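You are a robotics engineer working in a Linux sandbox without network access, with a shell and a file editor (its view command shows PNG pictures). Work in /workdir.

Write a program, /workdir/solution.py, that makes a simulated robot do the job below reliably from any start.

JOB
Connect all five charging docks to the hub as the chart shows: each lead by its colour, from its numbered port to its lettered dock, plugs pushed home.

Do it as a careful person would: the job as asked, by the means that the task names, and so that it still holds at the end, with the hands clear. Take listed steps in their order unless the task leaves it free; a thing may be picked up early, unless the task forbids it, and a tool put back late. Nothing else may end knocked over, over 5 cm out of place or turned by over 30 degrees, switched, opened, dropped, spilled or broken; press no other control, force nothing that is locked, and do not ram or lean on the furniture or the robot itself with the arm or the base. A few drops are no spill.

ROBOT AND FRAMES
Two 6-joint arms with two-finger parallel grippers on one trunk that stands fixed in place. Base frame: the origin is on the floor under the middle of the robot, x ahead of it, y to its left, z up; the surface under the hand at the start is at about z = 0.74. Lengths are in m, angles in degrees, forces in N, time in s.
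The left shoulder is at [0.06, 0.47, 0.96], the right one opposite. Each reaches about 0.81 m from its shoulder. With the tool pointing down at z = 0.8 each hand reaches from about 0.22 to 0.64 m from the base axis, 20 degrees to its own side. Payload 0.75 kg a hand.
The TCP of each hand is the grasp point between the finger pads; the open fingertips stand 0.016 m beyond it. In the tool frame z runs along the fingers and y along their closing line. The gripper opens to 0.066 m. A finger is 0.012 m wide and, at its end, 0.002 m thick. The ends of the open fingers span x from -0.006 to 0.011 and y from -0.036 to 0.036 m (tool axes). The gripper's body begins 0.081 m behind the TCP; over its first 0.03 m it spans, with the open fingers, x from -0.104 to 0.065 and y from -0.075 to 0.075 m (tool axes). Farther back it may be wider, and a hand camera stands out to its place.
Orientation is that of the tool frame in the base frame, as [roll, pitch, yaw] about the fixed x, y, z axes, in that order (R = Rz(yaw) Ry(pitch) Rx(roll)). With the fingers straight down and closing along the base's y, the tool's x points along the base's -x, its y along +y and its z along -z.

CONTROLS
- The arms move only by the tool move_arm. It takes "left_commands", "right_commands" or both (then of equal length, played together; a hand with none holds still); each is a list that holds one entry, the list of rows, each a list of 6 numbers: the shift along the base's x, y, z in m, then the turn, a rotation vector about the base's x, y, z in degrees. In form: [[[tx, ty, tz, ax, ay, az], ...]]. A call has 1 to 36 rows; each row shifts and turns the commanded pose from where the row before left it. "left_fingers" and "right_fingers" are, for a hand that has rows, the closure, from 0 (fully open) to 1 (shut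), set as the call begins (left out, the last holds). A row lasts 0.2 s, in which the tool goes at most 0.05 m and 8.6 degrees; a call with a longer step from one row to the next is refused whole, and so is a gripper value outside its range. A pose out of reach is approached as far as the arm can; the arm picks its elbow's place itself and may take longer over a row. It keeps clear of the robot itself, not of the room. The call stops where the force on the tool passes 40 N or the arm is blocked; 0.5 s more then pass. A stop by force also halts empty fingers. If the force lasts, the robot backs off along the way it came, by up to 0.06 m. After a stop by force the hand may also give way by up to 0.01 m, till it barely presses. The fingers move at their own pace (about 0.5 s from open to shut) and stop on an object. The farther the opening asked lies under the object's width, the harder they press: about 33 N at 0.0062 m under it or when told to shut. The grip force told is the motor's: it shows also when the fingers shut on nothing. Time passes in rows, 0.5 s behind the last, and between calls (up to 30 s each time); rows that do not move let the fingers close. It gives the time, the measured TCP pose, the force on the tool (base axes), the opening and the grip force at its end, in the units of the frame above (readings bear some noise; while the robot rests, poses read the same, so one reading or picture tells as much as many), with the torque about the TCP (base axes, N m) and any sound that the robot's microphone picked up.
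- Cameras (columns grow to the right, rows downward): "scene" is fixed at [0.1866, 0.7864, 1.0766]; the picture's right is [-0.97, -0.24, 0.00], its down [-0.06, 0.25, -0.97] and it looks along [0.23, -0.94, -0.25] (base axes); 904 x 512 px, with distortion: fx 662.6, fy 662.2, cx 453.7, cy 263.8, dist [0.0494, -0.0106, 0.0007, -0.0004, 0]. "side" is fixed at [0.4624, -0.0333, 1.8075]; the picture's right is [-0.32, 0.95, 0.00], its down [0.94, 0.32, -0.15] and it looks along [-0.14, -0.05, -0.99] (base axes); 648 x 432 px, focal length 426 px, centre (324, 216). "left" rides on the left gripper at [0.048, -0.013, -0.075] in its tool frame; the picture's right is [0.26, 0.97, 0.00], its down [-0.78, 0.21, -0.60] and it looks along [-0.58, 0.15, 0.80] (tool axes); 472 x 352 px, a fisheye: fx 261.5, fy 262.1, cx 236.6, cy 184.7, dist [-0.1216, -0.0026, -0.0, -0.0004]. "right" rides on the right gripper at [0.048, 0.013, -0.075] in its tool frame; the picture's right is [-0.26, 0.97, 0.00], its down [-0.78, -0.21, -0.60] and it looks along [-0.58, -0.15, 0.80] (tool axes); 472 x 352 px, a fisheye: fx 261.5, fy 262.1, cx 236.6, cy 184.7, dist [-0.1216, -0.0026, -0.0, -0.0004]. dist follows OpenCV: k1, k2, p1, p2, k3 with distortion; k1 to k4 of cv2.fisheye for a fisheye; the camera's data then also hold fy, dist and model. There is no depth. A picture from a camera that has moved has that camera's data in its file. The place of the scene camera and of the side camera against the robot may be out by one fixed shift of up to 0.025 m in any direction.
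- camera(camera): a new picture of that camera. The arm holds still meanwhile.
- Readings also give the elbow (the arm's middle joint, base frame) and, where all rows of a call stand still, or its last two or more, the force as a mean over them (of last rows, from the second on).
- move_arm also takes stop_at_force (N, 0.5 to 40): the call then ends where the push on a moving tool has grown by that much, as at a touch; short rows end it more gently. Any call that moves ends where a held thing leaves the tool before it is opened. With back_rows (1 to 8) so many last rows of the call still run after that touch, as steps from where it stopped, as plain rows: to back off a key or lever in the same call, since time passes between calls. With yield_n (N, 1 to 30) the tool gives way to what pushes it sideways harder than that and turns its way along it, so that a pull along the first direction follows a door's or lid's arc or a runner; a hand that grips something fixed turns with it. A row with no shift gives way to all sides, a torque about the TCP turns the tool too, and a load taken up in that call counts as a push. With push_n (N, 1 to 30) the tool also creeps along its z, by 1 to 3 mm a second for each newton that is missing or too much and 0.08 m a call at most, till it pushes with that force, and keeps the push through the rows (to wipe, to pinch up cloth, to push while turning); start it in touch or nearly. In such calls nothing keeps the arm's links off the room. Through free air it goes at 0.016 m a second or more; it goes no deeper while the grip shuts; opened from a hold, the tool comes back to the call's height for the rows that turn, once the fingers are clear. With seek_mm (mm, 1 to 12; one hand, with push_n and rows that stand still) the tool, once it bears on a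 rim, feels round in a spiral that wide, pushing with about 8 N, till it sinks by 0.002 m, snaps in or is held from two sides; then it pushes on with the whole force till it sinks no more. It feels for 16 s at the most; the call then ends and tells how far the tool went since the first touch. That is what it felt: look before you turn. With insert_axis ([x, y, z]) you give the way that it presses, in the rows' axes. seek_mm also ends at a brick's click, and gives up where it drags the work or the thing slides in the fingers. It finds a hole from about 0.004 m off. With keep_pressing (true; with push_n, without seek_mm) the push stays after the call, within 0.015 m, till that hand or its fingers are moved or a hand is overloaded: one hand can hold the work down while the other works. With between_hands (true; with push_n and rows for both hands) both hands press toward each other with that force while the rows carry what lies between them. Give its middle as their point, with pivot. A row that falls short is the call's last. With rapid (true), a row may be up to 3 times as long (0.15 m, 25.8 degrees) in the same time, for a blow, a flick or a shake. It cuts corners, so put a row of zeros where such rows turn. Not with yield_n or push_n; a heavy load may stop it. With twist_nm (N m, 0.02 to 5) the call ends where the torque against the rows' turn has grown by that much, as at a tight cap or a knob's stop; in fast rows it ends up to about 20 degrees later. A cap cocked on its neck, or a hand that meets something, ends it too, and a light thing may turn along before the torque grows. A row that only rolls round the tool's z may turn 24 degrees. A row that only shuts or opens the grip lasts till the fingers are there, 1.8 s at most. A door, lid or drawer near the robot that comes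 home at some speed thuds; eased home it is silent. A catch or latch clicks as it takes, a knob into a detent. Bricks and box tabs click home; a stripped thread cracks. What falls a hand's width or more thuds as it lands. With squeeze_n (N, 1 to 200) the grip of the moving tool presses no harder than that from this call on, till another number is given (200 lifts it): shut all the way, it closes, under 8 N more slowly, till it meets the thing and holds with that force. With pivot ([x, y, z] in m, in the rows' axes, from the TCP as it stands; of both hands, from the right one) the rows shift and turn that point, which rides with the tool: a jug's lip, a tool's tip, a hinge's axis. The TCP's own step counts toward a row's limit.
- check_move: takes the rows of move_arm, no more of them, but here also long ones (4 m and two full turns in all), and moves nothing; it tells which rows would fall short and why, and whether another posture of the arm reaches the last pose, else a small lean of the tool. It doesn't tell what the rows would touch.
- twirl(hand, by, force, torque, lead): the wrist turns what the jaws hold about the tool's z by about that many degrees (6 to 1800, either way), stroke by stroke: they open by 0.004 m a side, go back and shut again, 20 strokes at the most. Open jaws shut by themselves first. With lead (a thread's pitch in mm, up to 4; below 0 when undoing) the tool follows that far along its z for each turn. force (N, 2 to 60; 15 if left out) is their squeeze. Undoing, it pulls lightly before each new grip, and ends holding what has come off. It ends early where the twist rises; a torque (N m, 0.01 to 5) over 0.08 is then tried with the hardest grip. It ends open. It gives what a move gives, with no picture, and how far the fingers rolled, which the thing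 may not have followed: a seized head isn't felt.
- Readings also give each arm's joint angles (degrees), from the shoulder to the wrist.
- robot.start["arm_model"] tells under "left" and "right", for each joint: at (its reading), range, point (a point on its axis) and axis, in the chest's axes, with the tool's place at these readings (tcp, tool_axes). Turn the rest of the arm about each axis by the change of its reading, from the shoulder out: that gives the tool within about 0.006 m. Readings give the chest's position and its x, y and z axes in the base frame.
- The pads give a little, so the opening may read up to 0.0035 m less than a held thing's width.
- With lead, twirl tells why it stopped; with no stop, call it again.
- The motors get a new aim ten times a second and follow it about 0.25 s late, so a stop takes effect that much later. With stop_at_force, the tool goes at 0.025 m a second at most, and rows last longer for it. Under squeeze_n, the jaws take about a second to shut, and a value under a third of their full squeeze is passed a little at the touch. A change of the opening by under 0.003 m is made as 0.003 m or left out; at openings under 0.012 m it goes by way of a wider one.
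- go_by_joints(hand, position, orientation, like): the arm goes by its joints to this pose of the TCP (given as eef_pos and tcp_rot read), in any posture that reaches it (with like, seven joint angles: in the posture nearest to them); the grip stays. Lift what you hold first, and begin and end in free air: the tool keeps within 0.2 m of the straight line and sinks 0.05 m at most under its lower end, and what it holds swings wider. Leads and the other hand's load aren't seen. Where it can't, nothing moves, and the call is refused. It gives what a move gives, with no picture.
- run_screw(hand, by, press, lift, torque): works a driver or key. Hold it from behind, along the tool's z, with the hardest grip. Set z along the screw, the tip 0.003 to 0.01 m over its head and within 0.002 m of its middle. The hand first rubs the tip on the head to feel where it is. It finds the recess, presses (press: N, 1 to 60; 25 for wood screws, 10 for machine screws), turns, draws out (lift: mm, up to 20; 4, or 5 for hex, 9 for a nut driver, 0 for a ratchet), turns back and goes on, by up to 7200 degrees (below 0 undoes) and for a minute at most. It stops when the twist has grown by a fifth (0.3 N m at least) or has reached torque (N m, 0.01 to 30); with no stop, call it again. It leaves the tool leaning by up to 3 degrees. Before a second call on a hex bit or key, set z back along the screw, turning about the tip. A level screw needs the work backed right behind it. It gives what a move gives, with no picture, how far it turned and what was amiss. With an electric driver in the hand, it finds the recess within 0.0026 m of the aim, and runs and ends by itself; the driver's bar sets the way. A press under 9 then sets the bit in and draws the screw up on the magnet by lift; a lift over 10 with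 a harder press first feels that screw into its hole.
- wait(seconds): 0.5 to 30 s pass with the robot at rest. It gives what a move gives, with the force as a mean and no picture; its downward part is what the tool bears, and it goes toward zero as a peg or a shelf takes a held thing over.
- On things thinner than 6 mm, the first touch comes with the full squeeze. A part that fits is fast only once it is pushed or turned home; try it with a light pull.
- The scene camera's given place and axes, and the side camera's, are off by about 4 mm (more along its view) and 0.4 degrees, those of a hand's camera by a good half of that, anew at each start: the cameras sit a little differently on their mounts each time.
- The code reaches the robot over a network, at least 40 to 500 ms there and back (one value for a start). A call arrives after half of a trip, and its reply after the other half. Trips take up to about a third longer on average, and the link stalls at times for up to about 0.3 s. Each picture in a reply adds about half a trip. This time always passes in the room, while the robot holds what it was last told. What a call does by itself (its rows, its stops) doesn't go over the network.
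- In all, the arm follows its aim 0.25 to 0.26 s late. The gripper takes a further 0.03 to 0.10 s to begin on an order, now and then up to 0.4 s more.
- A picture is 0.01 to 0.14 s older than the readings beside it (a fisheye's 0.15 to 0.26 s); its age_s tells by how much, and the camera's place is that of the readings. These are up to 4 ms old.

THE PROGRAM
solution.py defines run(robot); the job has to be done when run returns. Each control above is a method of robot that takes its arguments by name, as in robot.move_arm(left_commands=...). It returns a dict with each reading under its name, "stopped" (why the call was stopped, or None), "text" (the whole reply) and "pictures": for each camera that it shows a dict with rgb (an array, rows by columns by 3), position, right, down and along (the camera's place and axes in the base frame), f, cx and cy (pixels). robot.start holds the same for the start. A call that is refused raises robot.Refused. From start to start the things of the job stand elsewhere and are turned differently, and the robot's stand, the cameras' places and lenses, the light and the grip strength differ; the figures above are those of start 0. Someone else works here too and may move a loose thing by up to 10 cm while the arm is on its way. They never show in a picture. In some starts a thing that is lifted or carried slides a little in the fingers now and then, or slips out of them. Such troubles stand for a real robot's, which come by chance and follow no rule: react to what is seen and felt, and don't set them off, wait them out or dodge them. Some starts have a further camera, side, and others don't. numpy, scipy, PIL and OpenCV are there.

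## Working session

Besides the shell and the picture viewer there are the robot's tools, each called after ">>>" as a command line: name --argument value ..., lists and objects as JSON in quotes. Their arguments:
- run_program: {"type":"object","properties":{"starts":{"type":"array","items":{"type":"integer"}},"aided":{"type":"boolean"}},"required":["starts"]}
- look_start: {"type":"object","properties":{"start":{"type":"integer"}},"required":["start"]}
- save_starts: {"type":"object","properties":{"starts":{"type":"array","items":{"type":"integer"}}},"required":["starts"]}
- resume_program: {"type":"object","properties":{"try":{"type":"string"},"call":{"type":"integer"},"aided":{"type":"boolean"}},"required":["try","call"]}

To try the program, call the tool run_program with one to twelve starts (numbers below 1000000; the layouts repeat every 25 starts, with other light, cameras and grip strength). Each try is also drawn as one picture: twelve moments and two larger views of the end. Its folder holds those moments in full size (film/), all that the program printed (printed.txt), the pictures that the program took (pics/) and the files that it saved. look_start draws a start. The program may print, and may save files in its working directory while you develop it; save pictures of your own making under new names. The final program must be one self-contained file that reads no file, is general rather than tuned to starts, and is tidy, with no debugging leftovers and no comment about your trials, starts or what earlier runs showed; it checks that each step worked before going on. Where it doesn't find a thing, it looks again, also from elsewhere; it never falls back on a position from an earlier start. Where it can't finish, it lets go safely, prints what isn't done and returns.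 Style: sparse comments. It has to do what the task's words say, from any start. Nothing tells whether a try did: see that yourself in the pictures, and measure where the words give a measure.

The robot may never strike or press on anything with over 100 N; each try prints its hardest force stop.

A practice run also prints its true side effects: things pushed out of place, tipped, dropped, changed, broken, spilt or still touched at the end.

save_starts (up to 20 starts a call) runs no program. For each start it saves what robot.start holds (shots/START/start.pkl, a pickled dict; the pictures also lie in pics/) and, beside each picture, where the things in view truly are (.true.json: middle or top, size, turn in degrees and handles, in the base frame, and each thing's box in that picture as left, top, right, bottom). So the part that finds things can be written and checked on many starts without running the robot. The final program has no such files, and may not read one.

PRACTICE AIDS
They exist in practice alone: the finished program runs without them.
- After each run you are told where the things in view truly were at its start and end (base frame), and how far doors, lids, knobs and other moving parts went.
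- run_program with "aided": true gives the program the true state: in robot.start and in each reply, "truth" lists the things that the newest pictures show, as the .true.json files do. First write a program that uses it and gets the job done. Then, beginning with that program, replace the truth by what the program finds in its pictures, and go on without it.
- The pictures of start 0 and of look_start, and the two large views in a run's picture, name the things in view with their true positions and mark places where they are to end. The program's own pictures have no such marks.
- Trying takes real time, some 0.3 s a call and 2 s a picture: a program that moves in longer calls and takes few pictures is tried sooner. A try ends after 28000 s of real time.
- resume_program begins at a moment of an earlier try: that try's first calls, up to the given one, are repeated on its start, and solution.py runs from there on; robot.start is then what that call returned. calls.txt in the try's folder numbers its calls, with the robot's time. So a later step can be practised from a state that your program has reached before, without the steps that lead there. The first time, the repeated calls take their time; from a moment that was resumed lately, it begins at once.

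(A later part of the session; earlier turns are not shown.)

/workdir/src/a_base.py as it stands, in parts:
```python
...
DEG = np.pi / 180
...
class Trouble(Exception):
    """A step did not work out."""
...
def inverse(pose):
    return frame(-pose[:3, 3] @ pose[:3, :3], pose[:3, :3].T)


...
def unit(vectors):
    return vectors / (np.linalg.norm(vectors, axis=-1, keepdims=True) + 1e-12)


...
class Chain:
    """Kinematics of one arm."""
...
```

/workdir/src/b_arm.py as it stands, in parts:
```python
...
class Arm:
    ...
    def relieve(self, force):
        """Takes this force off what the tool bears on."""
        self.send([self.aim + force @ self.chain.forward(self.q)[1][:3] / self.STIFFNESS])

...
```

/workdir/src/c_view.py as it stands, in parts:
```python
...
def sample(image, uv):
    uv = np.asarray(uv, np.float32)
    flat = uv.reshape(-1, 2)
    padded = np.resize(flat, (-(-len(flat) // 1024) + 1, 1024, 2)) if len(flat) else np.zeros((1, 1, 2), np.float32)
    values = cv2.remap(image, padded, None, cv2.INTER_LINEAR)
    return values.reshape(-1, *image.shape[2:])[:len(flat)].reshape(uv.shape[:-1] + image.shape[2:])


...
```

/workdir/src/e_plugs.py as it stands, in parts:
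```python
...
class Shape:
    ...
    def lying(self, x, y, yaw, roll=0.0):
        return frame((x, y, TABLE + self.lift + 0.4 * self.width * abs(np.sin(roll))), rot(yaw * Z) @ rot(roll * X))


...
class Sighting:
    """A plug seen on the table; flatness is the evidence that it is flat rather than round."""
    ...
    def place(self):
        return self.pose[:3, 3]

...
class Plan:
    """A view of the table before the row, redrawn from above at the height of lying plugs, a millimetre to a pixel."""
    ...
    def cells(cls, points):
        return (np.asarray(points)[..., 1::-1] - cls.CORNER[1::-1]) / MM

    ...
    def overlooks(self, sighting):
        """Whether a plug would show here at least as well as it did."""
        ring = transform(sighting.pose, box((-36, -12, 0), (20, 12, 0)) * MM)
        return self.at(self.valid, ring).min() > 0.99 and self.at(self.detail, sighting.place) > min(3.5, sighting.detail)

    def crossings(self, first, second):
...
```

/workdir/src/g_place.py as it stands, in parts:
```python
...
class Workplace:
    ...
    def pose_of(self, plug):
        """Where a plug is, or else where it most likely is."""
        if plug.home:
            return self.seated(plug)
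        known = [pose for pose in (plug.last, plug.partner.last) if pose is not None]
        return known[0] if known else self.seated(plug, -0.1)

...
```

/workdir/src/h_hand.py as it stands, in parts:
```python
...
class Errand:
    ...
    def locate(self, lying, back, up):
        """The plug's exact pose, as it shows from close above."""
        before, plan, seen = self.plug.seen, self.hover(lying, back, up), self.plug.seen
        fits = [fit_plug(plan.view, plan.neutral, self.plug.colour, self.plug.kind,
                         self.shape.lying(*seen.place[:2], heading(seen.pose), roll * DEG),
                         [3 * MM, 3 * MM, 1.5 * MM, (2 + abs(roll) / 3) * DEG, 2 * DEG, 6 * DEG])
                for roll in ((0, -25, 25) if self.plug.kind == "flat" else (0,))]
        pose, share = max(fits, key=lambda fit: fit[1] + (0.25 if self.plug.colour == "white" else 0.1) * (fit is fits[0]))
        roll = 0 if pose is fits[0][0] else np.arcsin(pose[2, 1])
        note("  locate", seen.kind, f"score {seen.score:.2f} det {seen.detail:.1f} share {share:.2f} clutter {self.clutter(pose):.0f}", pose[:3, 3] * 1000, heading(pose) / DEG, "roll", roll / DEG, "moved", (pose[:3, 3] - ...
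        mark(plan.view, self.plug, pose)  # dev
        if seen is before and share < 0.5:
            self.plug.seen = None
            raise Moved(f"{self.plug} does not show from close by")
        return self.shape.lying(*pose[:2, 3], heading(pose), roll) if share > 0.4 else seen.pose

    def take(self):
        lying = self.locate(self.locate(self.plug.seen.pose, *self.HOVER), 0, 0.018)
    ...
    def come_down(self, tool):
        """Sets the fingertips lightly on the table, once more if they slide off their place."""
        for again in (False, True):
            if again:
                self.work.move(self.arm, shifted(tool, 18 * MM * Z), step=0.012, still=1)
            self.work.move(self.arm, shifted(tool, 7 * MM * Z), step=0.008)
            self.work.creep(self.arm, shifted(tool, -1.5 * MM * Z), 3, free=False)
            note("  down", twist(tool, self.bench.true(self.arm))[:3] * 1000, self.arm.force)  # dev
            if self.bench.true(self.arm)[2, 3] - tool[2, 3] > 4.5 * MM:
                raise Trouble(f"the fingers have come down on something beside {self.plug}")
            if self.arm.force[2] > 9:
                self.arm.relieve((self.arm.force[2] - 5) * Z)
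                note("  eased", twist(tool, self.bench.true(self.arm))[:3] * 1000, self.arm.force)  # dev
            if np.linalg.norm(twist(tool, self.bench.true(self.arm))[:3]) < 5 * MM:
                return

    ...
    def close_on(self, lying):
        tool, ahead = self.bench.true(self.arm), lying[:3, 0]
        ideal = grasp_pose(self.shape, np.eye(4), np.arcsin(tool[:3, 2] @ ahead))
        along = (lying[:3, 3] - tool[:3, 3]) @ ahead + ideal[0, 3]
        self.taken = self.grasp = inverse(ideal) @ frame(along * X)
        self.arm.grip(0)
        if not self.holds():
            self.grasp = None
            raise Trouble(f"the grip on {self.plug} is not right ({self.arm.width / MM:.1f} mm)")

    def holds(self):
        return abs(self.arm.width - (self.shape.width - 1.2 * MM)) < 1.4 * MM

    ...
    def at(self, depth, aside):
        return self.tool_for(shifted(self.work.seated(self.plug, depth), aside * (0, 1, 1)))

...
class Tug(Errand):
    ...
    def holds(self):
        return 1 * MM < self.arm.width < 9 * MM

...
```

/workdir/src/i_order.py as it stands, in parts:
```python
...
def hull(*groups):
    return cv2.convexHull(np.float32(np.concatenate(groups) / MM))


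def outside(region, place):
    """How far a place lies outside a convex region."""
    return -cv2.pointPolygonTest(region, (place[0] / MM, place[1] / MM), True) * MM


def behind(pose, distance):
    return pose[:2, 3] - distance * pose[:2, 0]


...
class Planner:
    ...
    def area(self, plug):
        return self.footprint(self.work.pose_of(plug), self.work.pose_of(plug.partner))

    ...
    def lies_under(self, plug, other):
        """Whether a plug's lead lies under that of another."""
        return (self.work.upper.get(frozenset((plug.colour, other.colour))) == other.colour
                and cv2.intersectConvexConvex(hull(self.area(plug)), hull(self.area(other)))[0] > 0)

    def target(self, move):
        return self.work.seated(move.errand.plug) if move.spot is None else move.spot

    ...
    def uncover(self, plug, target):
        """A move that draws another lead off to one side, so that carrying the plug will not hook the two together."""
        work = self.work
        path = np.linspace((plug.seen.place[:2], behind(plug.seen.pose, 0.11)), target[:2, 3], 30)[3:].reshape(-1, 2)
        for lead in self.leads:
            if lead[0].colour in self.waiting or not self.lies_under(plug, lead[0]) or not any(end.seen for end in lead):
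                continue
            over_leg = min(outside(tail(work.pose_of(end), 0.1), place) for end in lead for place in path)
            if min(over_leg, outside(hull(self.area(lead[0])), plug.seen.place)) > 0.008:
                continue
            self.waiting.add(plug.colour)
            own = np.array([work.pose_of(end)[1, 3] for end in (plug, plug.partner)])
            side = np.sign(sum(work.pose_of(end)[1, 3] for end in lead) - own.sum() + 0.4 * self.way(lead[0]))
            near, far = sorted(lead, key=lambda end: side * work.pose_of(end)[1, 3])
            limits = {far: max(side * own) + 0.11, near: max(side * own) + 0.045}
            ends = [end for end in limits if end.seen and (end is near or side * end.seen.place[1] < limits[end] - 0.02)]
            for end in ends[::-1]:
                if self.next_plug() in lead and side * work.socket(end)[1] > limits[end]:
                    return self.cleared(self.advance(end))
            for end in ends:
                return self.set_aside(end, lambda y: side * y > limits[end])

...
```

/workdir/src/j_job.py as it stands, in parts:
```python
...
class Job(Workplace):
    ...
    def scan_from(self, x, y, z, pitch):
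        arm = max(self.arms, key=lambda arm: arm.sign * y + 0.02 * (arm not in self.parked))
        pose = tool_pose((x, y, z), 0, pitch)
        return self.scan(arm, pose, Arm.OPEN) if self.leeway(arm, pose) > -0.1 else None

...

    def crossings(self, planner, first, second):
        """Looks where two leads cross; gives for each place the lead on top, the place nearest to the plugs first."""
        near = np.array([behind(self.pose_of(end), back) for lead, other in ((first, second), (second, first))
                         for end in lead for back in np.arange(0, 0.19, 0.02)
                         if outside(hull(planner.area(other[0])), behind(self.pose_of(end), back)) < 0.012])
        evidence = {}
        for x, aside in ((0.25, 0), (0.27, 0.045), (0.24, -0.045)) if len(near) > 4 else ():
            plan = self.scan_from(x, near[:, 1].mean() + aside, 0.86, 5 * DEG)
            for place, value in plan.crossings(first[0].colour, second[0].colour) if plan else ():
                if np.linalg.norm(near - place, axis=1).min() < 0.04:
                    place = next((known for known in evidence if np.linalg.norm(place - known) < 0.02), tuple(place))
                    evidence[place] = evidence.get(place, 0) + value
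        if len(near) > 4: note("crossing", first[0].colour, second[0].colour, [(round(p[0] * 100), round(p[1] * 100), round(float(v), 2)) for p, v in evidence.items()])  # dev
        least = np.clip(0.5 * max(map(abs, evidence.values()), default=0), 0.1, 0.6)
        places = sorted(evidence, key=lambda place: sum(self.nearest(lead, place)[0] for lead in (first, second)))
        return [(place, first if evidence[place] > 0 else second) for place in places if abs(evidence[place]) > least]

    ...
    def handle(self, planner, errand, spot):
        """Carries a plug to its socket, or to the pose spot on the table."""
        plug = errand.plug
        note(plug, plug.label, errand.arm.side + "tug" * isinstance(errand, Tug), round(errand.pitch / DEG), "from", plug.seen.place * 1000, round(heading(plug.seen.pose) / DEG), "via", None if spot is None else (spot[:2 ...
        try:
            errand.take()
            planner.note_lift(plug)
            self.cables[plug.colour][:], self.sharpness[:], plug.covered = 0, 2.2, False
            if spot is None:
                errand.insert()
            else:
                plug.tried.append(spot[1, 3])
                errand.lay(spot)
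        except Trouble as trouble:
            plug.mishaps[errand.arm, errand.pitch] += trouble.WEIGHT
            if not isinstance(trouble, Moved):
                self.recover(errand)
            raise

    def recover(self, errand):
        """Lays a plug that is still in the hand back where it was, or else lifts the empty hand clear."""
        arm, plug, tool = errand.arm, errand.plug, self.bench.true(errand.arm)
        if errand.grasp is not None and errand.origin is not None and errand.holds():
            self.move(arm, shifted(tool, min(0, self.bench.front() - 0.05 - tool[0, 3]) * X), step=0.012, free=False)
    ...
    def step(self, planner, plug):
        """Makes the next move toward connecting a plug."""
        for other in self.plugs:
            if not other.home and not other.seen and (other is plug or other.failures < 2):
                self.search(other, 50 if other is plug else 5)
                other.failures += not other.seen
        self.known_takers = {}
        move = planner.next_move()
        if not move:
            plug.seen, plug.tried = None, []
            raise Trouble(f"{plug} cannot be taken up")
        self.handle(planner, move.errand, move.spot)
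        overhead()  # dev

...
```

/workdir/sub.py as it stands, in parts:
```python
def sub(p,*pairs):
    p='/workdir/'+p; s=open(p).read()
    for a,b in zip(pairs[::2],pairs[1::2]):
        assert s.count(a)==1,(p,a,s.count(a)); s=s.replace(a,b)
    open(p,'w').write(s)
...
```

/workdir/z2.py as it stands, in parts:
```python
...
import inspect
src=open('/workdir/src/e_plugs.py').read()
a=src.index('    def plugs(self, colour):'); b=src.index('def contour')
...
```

View /workdir/v/b.png

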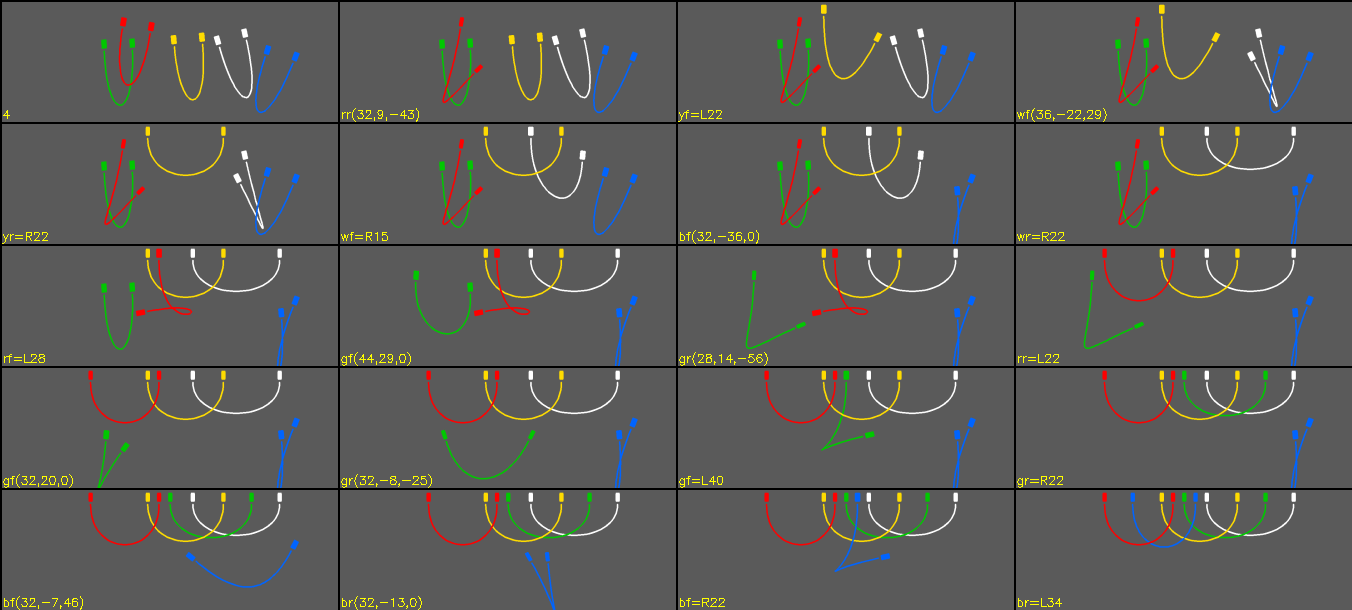

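```bash
cd /workdir; cp v/new_a.txt v/old_a.txt; cp v/new_b.txt v/old_b.txt; python3 - <<'E'
from sub import *
sub('src/h_hand.py','self.arm.relieve((self.arm.force[2] - 5) * Z)','self.arm.relieve(self.arm.force * (1 - 5 / self.arm.force[2]))',
'''        if not self.holds():
            raise Trouble(f"the grip on the cable of {self.plug} is not right")
        self.grasp, self.origin, self.plug.seen, self.plug.handled = inverse(tool) @ lying, lying, None, True
''','''        self.plug.seen = None
        if not self.holds():
            raise Trouble(f"the grip on the cable of {self.plug} is not right")
        self.grasp, self.origin, self.plug.handled = inverse(tool) @ lying, lying, True
''')
sub('src/e_plugs.py','''        return self.at(self.valid, ring).min() > 0.99 and self.at(self.detail, sighting.place) > min(3.5, sighting.detail)
''','''        return (self.at(self.valid, ring).min() > 0.99 and ring[:, 0].min() > Chain.RAIL[0]
                and self.at(self.detail, sighting.place) > min(3.5, sighting.detail))
''')
sub('src/i_order.py','''            if min(over_leg, outside(hull(self.area(lead[0])), plug.seen.place)) > 0.008:
                continue
''','''            crossed = sample(work.cables[lead[0].colour], Plan.cells(leg)).max() > 0.5
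            if not crossed and min(over_leg, outside(hull(self.area(lead[0])), plug.seen.place)) > 0.008:
                continue
''','''        path = np.linspace((plug.seen.place[:2], behind(plug.seen.pose, 0.11)), target[:2, 3], 30)[3:].reshape(-1, 2)
''','''        leg = np.linspace(plug.seen.place[:2], behind(plug.seen.pose, 0.11), 56)
        path = np.linspace(leg[[0, -1]], target[:2, 3], 30)[3:].reshape(-1, 2)
''','lambda y: side * y > limits[end])','lambda y: side * y > limits[end] + 0.15 * end.partner.home)')
sub('src/j_job.py','''    def crossings(self, planner''','''    def trace(self, plug):
        """Takes a plug that does not show to lie where its cable runs under the robot's rail."""
        cable = Plan.GRID[self.cables[plug.colour] > 0.5][:, :2]
        if len(cable) > 200 and cable[:, 0].min() < Chain.RAIL[0] + 0.02:
            end = cable[cable[:, 0].argmin()]
            way = unit(end - cable[np.linalg.norm(cable - end, axis=1) < 0.05].mean(0))
            plug.last, plug.covered = plug.shape.lying(*(end + 0.01 * way), np.arctan2(way[1], way[0])), True
            plug.seen = Sighting(plug.colour, plug.last, 0.5, 1, 1 if plug.kind == "flat" else -1)

    def crossings(self, planner''',
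'''                other.failures += not other.seen
        self.known_takers = {}
''','''                other.failures += not other.seen
        if not plug.seen:
            self.trace(plug)
        self.known_takers = {}
''','''                self.recover(errand)
            raise

    def recover''','''                self.recover(errand)
            raise
        if not plug.partner.home and any(other.seen and planner.lies_under(other, plug) for other in self.plugs):
            x, y = self.pose_of(plug.partner)[:2, 3]
            self.scan_from(np.clip(x - 0.04, 0.27, 0.36), y, 0.88, 5 * DEG)

    def recover''')
E
cat > pl.sh <<'E'
(python3 p1.py 0 1 2 3 4 5 6 7 8 9 10 11 12 2>&1 | grep -v '^[lr]' > v/new_a.txt) & (sleep 3; python3 p1.py 13 14 15 16 17 18 19 20 21 22 23 24 2>&1 | grep -v '^[lr]' > v/new_b.txt); wait; python3 y2.py
E
bash pl.sh
```

```text
5 21 rr(32,9,-21) yf= wf(30,-21,54) yr= wf= br(30,-33,-4) wr(32,-17,-70) bf(30,-25,0) wr= rf= gr(44,29,-11) rr= bf(32,-4,24) bf= br(32,-7,-70) br= gr(32,9,-70) gf(32,21,0) gr(32,-8,-27) gf= gr= 
  -> 22 rr(32,9,-21) yf= wf(30,-21,54) yr= wf= br(30,-33,-4) wr(32,-2,70) bf(30,-22,0) wr= rf= gr(44,29,-11) rr= br(32,-28,0) bf(32,-4,14) bf= br(32,-7,-70) br= gr(32,9,-70) gf(32,17,0) gr(32,-12,-27) gf= gr=
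8 22 rf(40,11,0) wf(36,-22,7) yr= yf(44,-10,4) rr(28,1,-23) yf(32,6,70) yf= wf= bf(32,-38,56) wr= rf= gr(44,29,-6) rr= bf(32,-12,63) br(32,-18,0) bf= br= gr(32,7,-64) gf(32,13,0) gr(32,-10,-12) gf= gr= 
  -> 24 rf(40,11,0) wf(36,-22,7) yr= yf(44,-24,-27) wf(36,-24,22) rr(30,3,-18) yf(35,7,69) yf= wf= bf(32,-38,56) wr= rf= gr(44,29,-6) rr= bf(32,-12,63) br(32,-18,0) bf= br(32,-7,-70) br= gr(32,7,-64) gf(32,14,0) gr(32,-11,-17) gf= gr=
9 24 rf(40,0,0) wf(30,-28,35) yr= yf(44,-21,7) wf(30,-30,42) rr(30,-5,-26) yf= wf= bf(32,-46,46) wr= gf(44,29,16) gr(44,21,0) rf= rr= gr(32,-2,-60) gf(32,4,0) gr(32,-25,-27) gf= gr= bf(32,-22,53) br(32,-28,0) bf= br(32,-14,-70) br= 
  -> 23 rf(40,0,0) wf(30,-28,35) yr= yf(36,-35,-64) rr(30,-7,-20) yf= wf= bf(32,-46,46) wr= gf(44,29,16) gr(44,21,0) rf= rr= gr(32,-3,-60) gf(32,3,0) gr(32,-25,-25) gf= gr= bf(32,-22,53) br(32,-28,0) bf= br(32,-14,-70) br=
11 23 rr(44,11,0) yf= wf(30,-16,68) yr= wf= br(32,-35,0) wr(40,-17,-20) bf(28,-27,0) HOOKy wr= gf(44,43,13) gr(44,36,0) rf= rr= bf(32,-6,27) br(32,-12,0) bf= br= gr(32,12,-60) gf(32,18,0) gr(32,-11,-27) gf= gr= 
  -> 23 rr(44,11,0) yf= wf(30,-15,67) yr= wf= br(32,-35,0) wr(32,-2,70) bf(30,-22,0) wr= gf(44,43,13) gr(44,36,0) rf= rr= br(32,-28,0) bf(32,-4,14) bf= br(32,-7,-70) br= gr(32,12,-60) gf(32,18,0) gr(32,-11,-27) gf= gr=
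22 21 rr(36,11,-3) yf= wf(36,-22,15) yr= wf= bf(32,-35,6) wr= gf(36,41,0) gr(40,34,0) rf= rr= gr(32,13,-33) gf(32,19,0) gr(32,-10,-27) gf= gr= bf(32,-15,38) br(32,-21,0) bf= br(32,-7,-70) br= 
  -> 21 rr(36,11,-3) yf= wf(36,-22,15) yr= wf= bf(32,-35,6) wr= gf(36,41,0) rf= gr(40,34,0) rr= gr(32,13,-33) gf(32,19,0) gr(32,-10,-27) gf= gr= bf(32,-15,38) br(32,-21,0) bf= br(32,-7,-70) br=
519 521
```

```bash
cd /workdir; python3 - <<'E'
from sub import *
sub('src/i_order.py','lambda y: side * y > limits[end] + 0.15 * end.partner.home)','lambda y: side * y > limits[end])',
'''            ends = [end for end in limits if''','''            for end in lead:
                if crossed and end.seen and end.partner.home and side * end.seen.place[1] > limits[end] - 0.03:
                    limits[end] = side * end.seen.place[1] + 0.13
            ends = [end for end in limits if''')
E
bash pl.sh; grep -n "over 7\|over 8" -B2 -A3 runs/029_start129/notes.txt | cut -c1-140
```

```text
22 21 rr(36,11,-3) yf= wf(36,-22,15) yr= wf= bf(32,-35,6) wr= gf(36,41,0) gr(40,34,0) rf= rr= gr(32,13,-33) gf(32,19,0) gr(32,-10,-27) gf= gr= bf(32,-15,38) br(32,-21,0) bf= br(32,-7,-70) br= 
  -> 21 rr(36,11,-3) yf= wf(36,-22,15) yr= wf= bf(32,-35,6) wr= gf(36,41,0) rf= gr(40,34,0) rr= gr(32,13,-33) gf(32,19,0) gr(32,-10,-27) gf= gr= bf(32,-15,38) br(32,-21,0) bf= br(32,-7,-70) br=
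519 519
140-      [view 44 call 150 t 202 right fit 0.79]
141-  locate flat score 0.84 det 9.1 share 0.90 clutter 0 [ 377.6 -315.4  744.1] -18.3 roll 0.0 moved [ 0.6 -0.4 -0.9]
142:  cover 7
143-  down [0.3 0.4 0. ] [-3.3 -1.4  8. ]
144-      [view 45 call 155 t 208 right fit 0.68]
145-  inspect share 0.94 [-0.5 -0.2  0.2 -0.2  0.   1.1] w 16.0
--
180-      [view 57 call 198 t 259 left fit 0.65]
181-      [view 58 call 202 t 264 left fit 0.64]
182:      [over 7]
183-the red lead's flat plug 2 left 22 from [463. 146. 745.] -13 via None
184-      [view 59 call 205 t 268 left fit 0.65]
185-  locate flat score 0.87 det 5.8 share 0.89 clutter 0 [464.1 146.2 744.3] -14.1 roll 0.0 moved [ 1.1  0.2 -0.7]
--
204-      [view 64 call 228 t 294 left fit 0.61]
205-  gap red flat share 0.67 colour 1.00 [0.6 0.1 0.6]
206:      [over 8]
207-the green lead's round plug D left 8 from [397. 119. 746.] -5 via (array([276., 260.]), -23)
208-      [view 65 call 231 t 297 left fit 0.52]
209-  locate round score 0.77 det 6.1 share 0.76 clutter 9 [396.2 118.8 745.9] -7.8 roll 0.0 moved [-0.8 -0.2 -0.1]
```

```bash
cd /workdir; wc -l src/*; cat t1.py; cat resume.py; cat build.py
```

```text
   154 src/a_base.py
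   160 src/b_arm.py
   174 src/c_view.py
   245 src/d_bench.py
   235 src/e_plugs.py
    91 src/f_read.py
   274 src/g_place.py
   352 src/h_hand.py
   285 src/i_order.py
   221 src/j_job.py
  2191 total
FROM, VIEW = "023_start118", 95
def test(job, robot):
    planner = Planner(job)
    for p in job.plugs: planner.side[p] = 1 if p.kind == "flat" else -1
    planner.leads.sort(key=lambda lead: "ywrgb".index(lead[0].colour[0]))
    job.work_through(planner)


def resumed(robot):
    D = pickle.load(open(f"/workdir/runs/{FROM}/log.pkl", "rb"))
    spy = Spy(robot); spy.start = D["start"]
    job = Job(spy)
    reply = robot.wait(seconds=0.5)
    for arm in job.arms:
        arm.sense(reply); arm.restart(4)
        if arm.pose[2, 3] < 0.85:
            arm.grip(0.035); arm.move(shifted(arm.pose, (-0.01, 0, 0.06)), free=False)
    V = D["views"]; d = V[min(VIEW, len(V) - 1)]
    for part, place in zip([Hub] + [Dock] * 5, d["places"]):
        job.bench.add(part, place[:2], (1e-3, 1e-3))
    job.bench.state, job.bench.cov = d["state"].copy(), np.float64(d["cov"]) + 1e-9 * np.eye(len(d["state"]))
    for arm in job.arms:
        own = [v for v in V[:VIEW + 1] if v["side"] == arm.side][-1]
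        arm.mount, job.neutral[arm] = own["mount"], own["neutral"]
    docks = 1 + np.argsort(-d["places"][1:, 1])
    chart = dict(yellow=(0, 2), red=(1, 0), green=(2, 3), blue=(3, 1), white=(4, 4))
    for p in job.plugs:
        key = p.colour, p.kind
        p.part, p.offset = (0, Hub.SOCKETS[chart[p.colour][0]]) if p.kind == "flat" else (docks[chart[p.colour][1]], Dock.SOCKETS[0])
        p.home, p.handled = key in d["home"], True
        last = [v["seen"][key] for v in V[:VIEW + 1] if key in v["seen"]]
        p.last = last[-1]
        if key in d["seen"]:
            p.seen = Sighting(p.colour, d["seen"][key], 0.75, 3, 0.1 if p.kind == "flat" else -0.1)
    for arm in job.arms:
        job.park(arm)
    for y in (0.3, 0.1, -0.1, -0.3):
        job.scan_from(0.31, y, 0.91, 15 * DEG)
    return job


def run(robot):
    try:
        job = resumed(robot)
        test(job, robot)
    except Exception:
        print(traceback.format_exc())
    pickle.dump(dict(views=DEV["views"], start={}, over=DEV["over"]), open("log.pkl", "wb"))
    print("calls", DEV["calls"], "time", DEV["time"])


LIMIT = 1e9
import glob,sys
s=''.join(open(f).read() for f in sorted(glob.glob('/workdir/src/[a-z]_*.py')))
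if 'final' in sys.argv: s=''.join(l for l in s.splitlines(True) if not l.rstrip().endswith('# dev'))
else: s+=open('/workdir/dev.py').read()
open('/workdir/solution.py','w').write(s); compile(s,'solution.py','exec'); print(len(s.splitlines()),'lines')
```

```bash
cd /workdir; cat src/j_job.py
```

```text
# ---------------------------------------------------------------- the job

class Job(Workplace):
    def __init__(self, robot):
        super().__init__(robot)
        self.upper, self.known_inserters, self.known_takers = {}, {}, {}

    def errands(self, plug):
        return [Errand(self, arm, plug, pitch) for pitch in PITCHES for arm in self.arms]

    def inserters(self, plug):
        if plug not in self.known_inserters:
            self.known_inserters[plug] = [errand for errand in self.errands(plug) if errand.ease_in() > 0.1]
        return self.known_inserters[plug]

    def takers(self, plug):
        """The errands that can take a plug up as it lies: by its body if possible, or else by its cable."""
        def able(errands):
            for errand in errands:
                errand.ease = errand.ease_at(plug.seen.pose)
            return [errand for errand in errands if errand.ease > 0.1]

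        if plug.seen and plug not in self.known_takers:
            direct = able(self.errands(plug))
            tugs = (able([Tug(self, arm, plug, pitch, length, skew) for pitch in PITCHES for arm in self.arms])
                    for length, skew in Tug.GRIPS if self.snags(plug, self.trail(plug, plug.seen.pose, length)) < 15)
            self.known_takers[plug] = direct if direct and not plug.covered else next(filter(None, tugs), direct)
        return self.known_takers.get(plug, [])

    def scan_from(self, x, y, z, pitch):
        arm = max(self.arms, key=lambda arm: arm.sign * y + 0.02 * (arm not in self.parked))
        pose = tool_pose((x, y, z), 0, pitch)
        return self.scan(arm, pose, Arm.OPEN) if self.leeway(arm, pose) > -0.1 else None

    def search(self, plug, looks):
        """Looks for a plug, first near where it was."""
        ys, near = self.bench.places()[:, 1], self.pose_of(plug)[:2, 3]
        stations = [(np.hypot(x + ahead - near[0], y - near[1]), x, y, z, (pitch + 10 * (abs(y) < 0.2)) * DEG)
                    for x, z, pitch, ahead in ((0.33, 0.9, 5, 0.05), (0.26, 0.88, 5, 0.05), (0.4, 0.87, 5, 0.05), (0.23, 0.87, -30, -0.03))
                    for y in np.arange(ys.min() - 0.15 + 0.03 * (plug.failures % 3), ys.max() + 0.2, 0.09)]
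        for _, *station in sorted(stations)[:looks]:
            if not (plug.seen and plug.seen.score > 0.66):
                self.scan_from(*station)

    def trace(self, plug):
        """Takes a plug that does not show to lie where its cable runs under the robot's rail."""
        cable = Plan.GRID[self.cables[plug.colour] > 0.5][:, :2]
        if len(cable) > 200 and cable[:, 0].min() < Chain.RAIL[0] + 0.02:
            end = cable[cable[:, 0].argmin()]
            way = unit(end - cable[np.linalg.norm(cable - end, axis=1) < 0.05].mean(0))
            plug.last, plug.covered = plug.shape.lying(*(end + 0.01 * way), np.arctan2(way[1], way[0])), True
            plug.seen = Sighting(plug.colour, plug.last, 0.5, 1, 1 if plug.kind == "flat" else -1)

    def crossings(self, planner, first, second):
        """Looks where two leads cross; gives for each place the lead on top, the place nearest to the plugs first."""
        near = np.array([behind(self.pose_of(end), back) for lead, other in ((first, second), (second, first))
                         for end in lead for back in np.arange(0, 0.19, 0.02)
                         if outside(hull(planner.area(other[0])), behind(self.pose_of(end), back)) < 0.012])
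        evidence = {}
        for x, aside in ((0.25, 0), (0.27, 0.045), (0.24, -0.045)) if len(near) > 4 else ():
            plan = self.scan_from(x, near[:, 1].mean() + aside, 0.86, 5 * DEG)
            for place, value in plan.crossings(first[0].colour, second[0].colour) if plan else ():
                if np.linalg.norm(near - place, axis=1).min() < 0.04:
                    place = next((known for known in evidence if np.linalg.norm(place - known) < 0.02), tuple(place))
                    evidence[place] = evidence.get(place, 0) + value
        if len(near) > 4: note("crossing", first[0].colour, second[0].colour, [(round(p[0] * 100), round(p[1] * 100), round(float(v), 2)) for p, v in evidence.items()])  # dev
        least = np.clip(0.5 * max(map(abs, evidence.values()), default=0), 0.1, 0.6)
        places = sorted(evidence, key=lambda place: sum(self.nearest(lead, place)[0] for lead in (first, second)))
        return [(place, first if evidence[place] > 0 else second) for place in places if abs(evidence[place]) > least]

    def nearest(self, lead, place):
        """The distance of a lead's nearer plug from a place, and that plug."""
        return min(((np.linalg.norm(self.pose_of(end)[:2, 3] - place), end) for end in lead), key=itemgetter(0))

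    def sort_out(self, planner, first, second):
        """Finds which of two leads lies on top; where they are hooked together, lifts one off the first crossing."""
        for _ in range(4):
            crossings = self.crossings(planner, first, second)
            if not crossings:
                return
            (front, top), (rear, under) = crossings[0], next((c for c in crossings if c[1] != crossings[0][1]), crossings[0])
            self.upper[frozenset((first[0].colour, second[0].colour))] = under[0].colour
            self.known_takers = {}
            move = under != top and planner.unhook(self.nearest(top, front)[1], self.nearest(under, front)[1], rear)
            if not move:
                return
            try:
                self.handle(planner, move.errand, move.spot)
            except Trouble as trouble:
                print(trouble)
            overhead()  # dev

    def handle(self, planner, errand, spot):
        """Carries a plug to its socket, or to the pose spot on the table."""
        plug = errand.plug
        note(plug, plug.label, errand.arm.side + "tug" * isinstance(errand, Tug), round(errand.pitch / DEG), "from", plug.seen.place * 1000, round(heading(plug.seen.pose) / DEG), "via", None if spot is None else (spot[:2, 3] * 1000, round(heading(spot) / DEG)))  # dev
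        try:
            errand.take()
            planner.note_lift(plug)
            self.cables[plug.colour][:], self.sharpness[:], plug.covered = 0, 2.2, False
            if spot is None:
                errand.insert()
            else:
                plug.tried.append(spot[1, 3])
                errand.lay(spot)
        except Trouble as trouble:
            plug.mishaps[errand.arm, errand.pitch] += trouble.WEIGHT
            if not isinstance(trouble, Moved):
                self.recover(errand)
            raise
        if not plug.partner.home and any(other.seen and planner.lies_under(other, plug) for other in self.plugs):
            x, y = self.pose_of(plug.partner)[:2, 3]
            self.scan_from(np.clip(x - 0.04, 0.27, 0.36), y, 0.88, 5 * DEG)

    def recover(self, errand):
        """Lays a plug that is still in the hand back where it was, or else lifts the empty hand clear."""
        arm, plug, tool = errand.arm, errand.plug, self.bench.true(errand.arm)
        if errand.grasp is not None and errand.origin is not None and errand.holds():
            self.move(arm, shifted(tool, min(0, self.bench.front() - 0.05 - tool[0, 3]) * X), step=0.012, free=False)
            return errand.lay(errand.origin)
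        if errand.origin is not None and not plug.home:
            plug.last = errand.shape.lying(*tool[:2, 3], facing(tool))
            plug.home = np.linalg.norm(tool[:3, 3] - self.socket(plug)) < 0.06
        plug.doubted = plug.home
        errand.let_go(Errand.TIGHT_MARGIN)
        self.scan(arm)

    def verify(self, plug):
        """Looks closely whether a plug is home, and presses it in if it stands out."""
        errand = easiest(self.errands(plug), Errand.ease_in)
        tool, colouring = grasp_pose(plug.shape, self.seated(plug), errand.pitch), 0
        for back, aside in ((0.02, 0), (0.035, 0.025), (0.01, -0.02)):
            view = self.scan(errand.arm, shifted(backed(tool, back, 0.05), aside * errand.arm.sign * Y), 0.04).view
            gap, colouring = self.gap(view, plug), colouring + self.colouring(view, plug) / 3
            if gap is not None and gap < 2.2 * MM:
                break
        plug.doubted = False
        if gap is None and (colouring < 0.5 or plug.colour == "white"):
            plug.home, plug.last = False, self.seated(plug, -0.04)
            raise Trouble(f"{plug} has come out")
        if gap is not None and gap > 2.2 * MM:
            plug.failures += 1
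            try:
                errand.push_home(gap)
            except Trouble:
                self.recover(errand)
                raise

    def step(self, planner, plug):
        """Makes the next move toward connecting a plug."""
        for other in self.plugs:
            if not other.home and not other.seen and (other is plug or other.failures < 2):
                self.search(other, 50 if other is plug else 5)
                other.failures += not other.seen
        if not plug.seen:
            self.trace(plug)
        self.known_takers = {}
        move = planner.next_move()
        if not move:
            plug.seen, plug.tried = None, []
            raise Trouble(f"{plug} cannot be taken up")
        self.handle(planner, move.errand, move.spot)
        overhead()  # dev

    def work_through(self, planner):
        """Goes on till every plug is home or given up; tells whether any had to be moved."""
        moved = False
        for _ in range(80):
            popped = any("pop" in arm.heard for arm in self.arms)
            for arm in self.arms:
                arm.heard.clear()
            for plug in self.plugs:
                plug.doubted = plug.home and (plug.doubted or popped)
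            doubted = [plug for plug in self.plugs if plug.doubted and not plug.given_up]
            plug = min(doubted, key=lambda plug: self.socket(plug)[1]) if doubted else planner.next_plug()
            if overtime(): return False  # dev
            if plug is None:
                break
            try:
                if doubted:
                    self.verify(plug)
                else:
                    moved = True
                    self.step(planner, plug)
            except Trouble as trouble:
                print(trouble)
                plug.failures += trouble.WEIGHT
        return moved

    def connect(self):
        """Connects the leads, then looks over all plugs again till nothing is left to put right."""
        for plug in self.plugs:
            self.search(plug, 6)
        planner = Planner(self)
        for first, second in itertools.combinations(planner.leads, 2):
            self.sort_out(planner, first, second)
        self.work_through(planner)
        for _ in range(3):
            for plug in self.plugs:
                plug.doubted, plug.failures = plug.home, min(plug.failures, Plug.PATIENCE / 2)
            if not self.work_through(planner):
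                return


def run(robot):
    job = Job(robot)
    try:
        job.survey()
        job.connect()
    except Trouble as trouble:
        print(trouble)
    for arm in job.arms:
        try:
            job.park(arm)
        except Trouble as trouble:
            print(trouble)
    for plug in job.plugs:
        if not plug.home or plug.doubted:
            print(f"not done: {plug} is not home")
```

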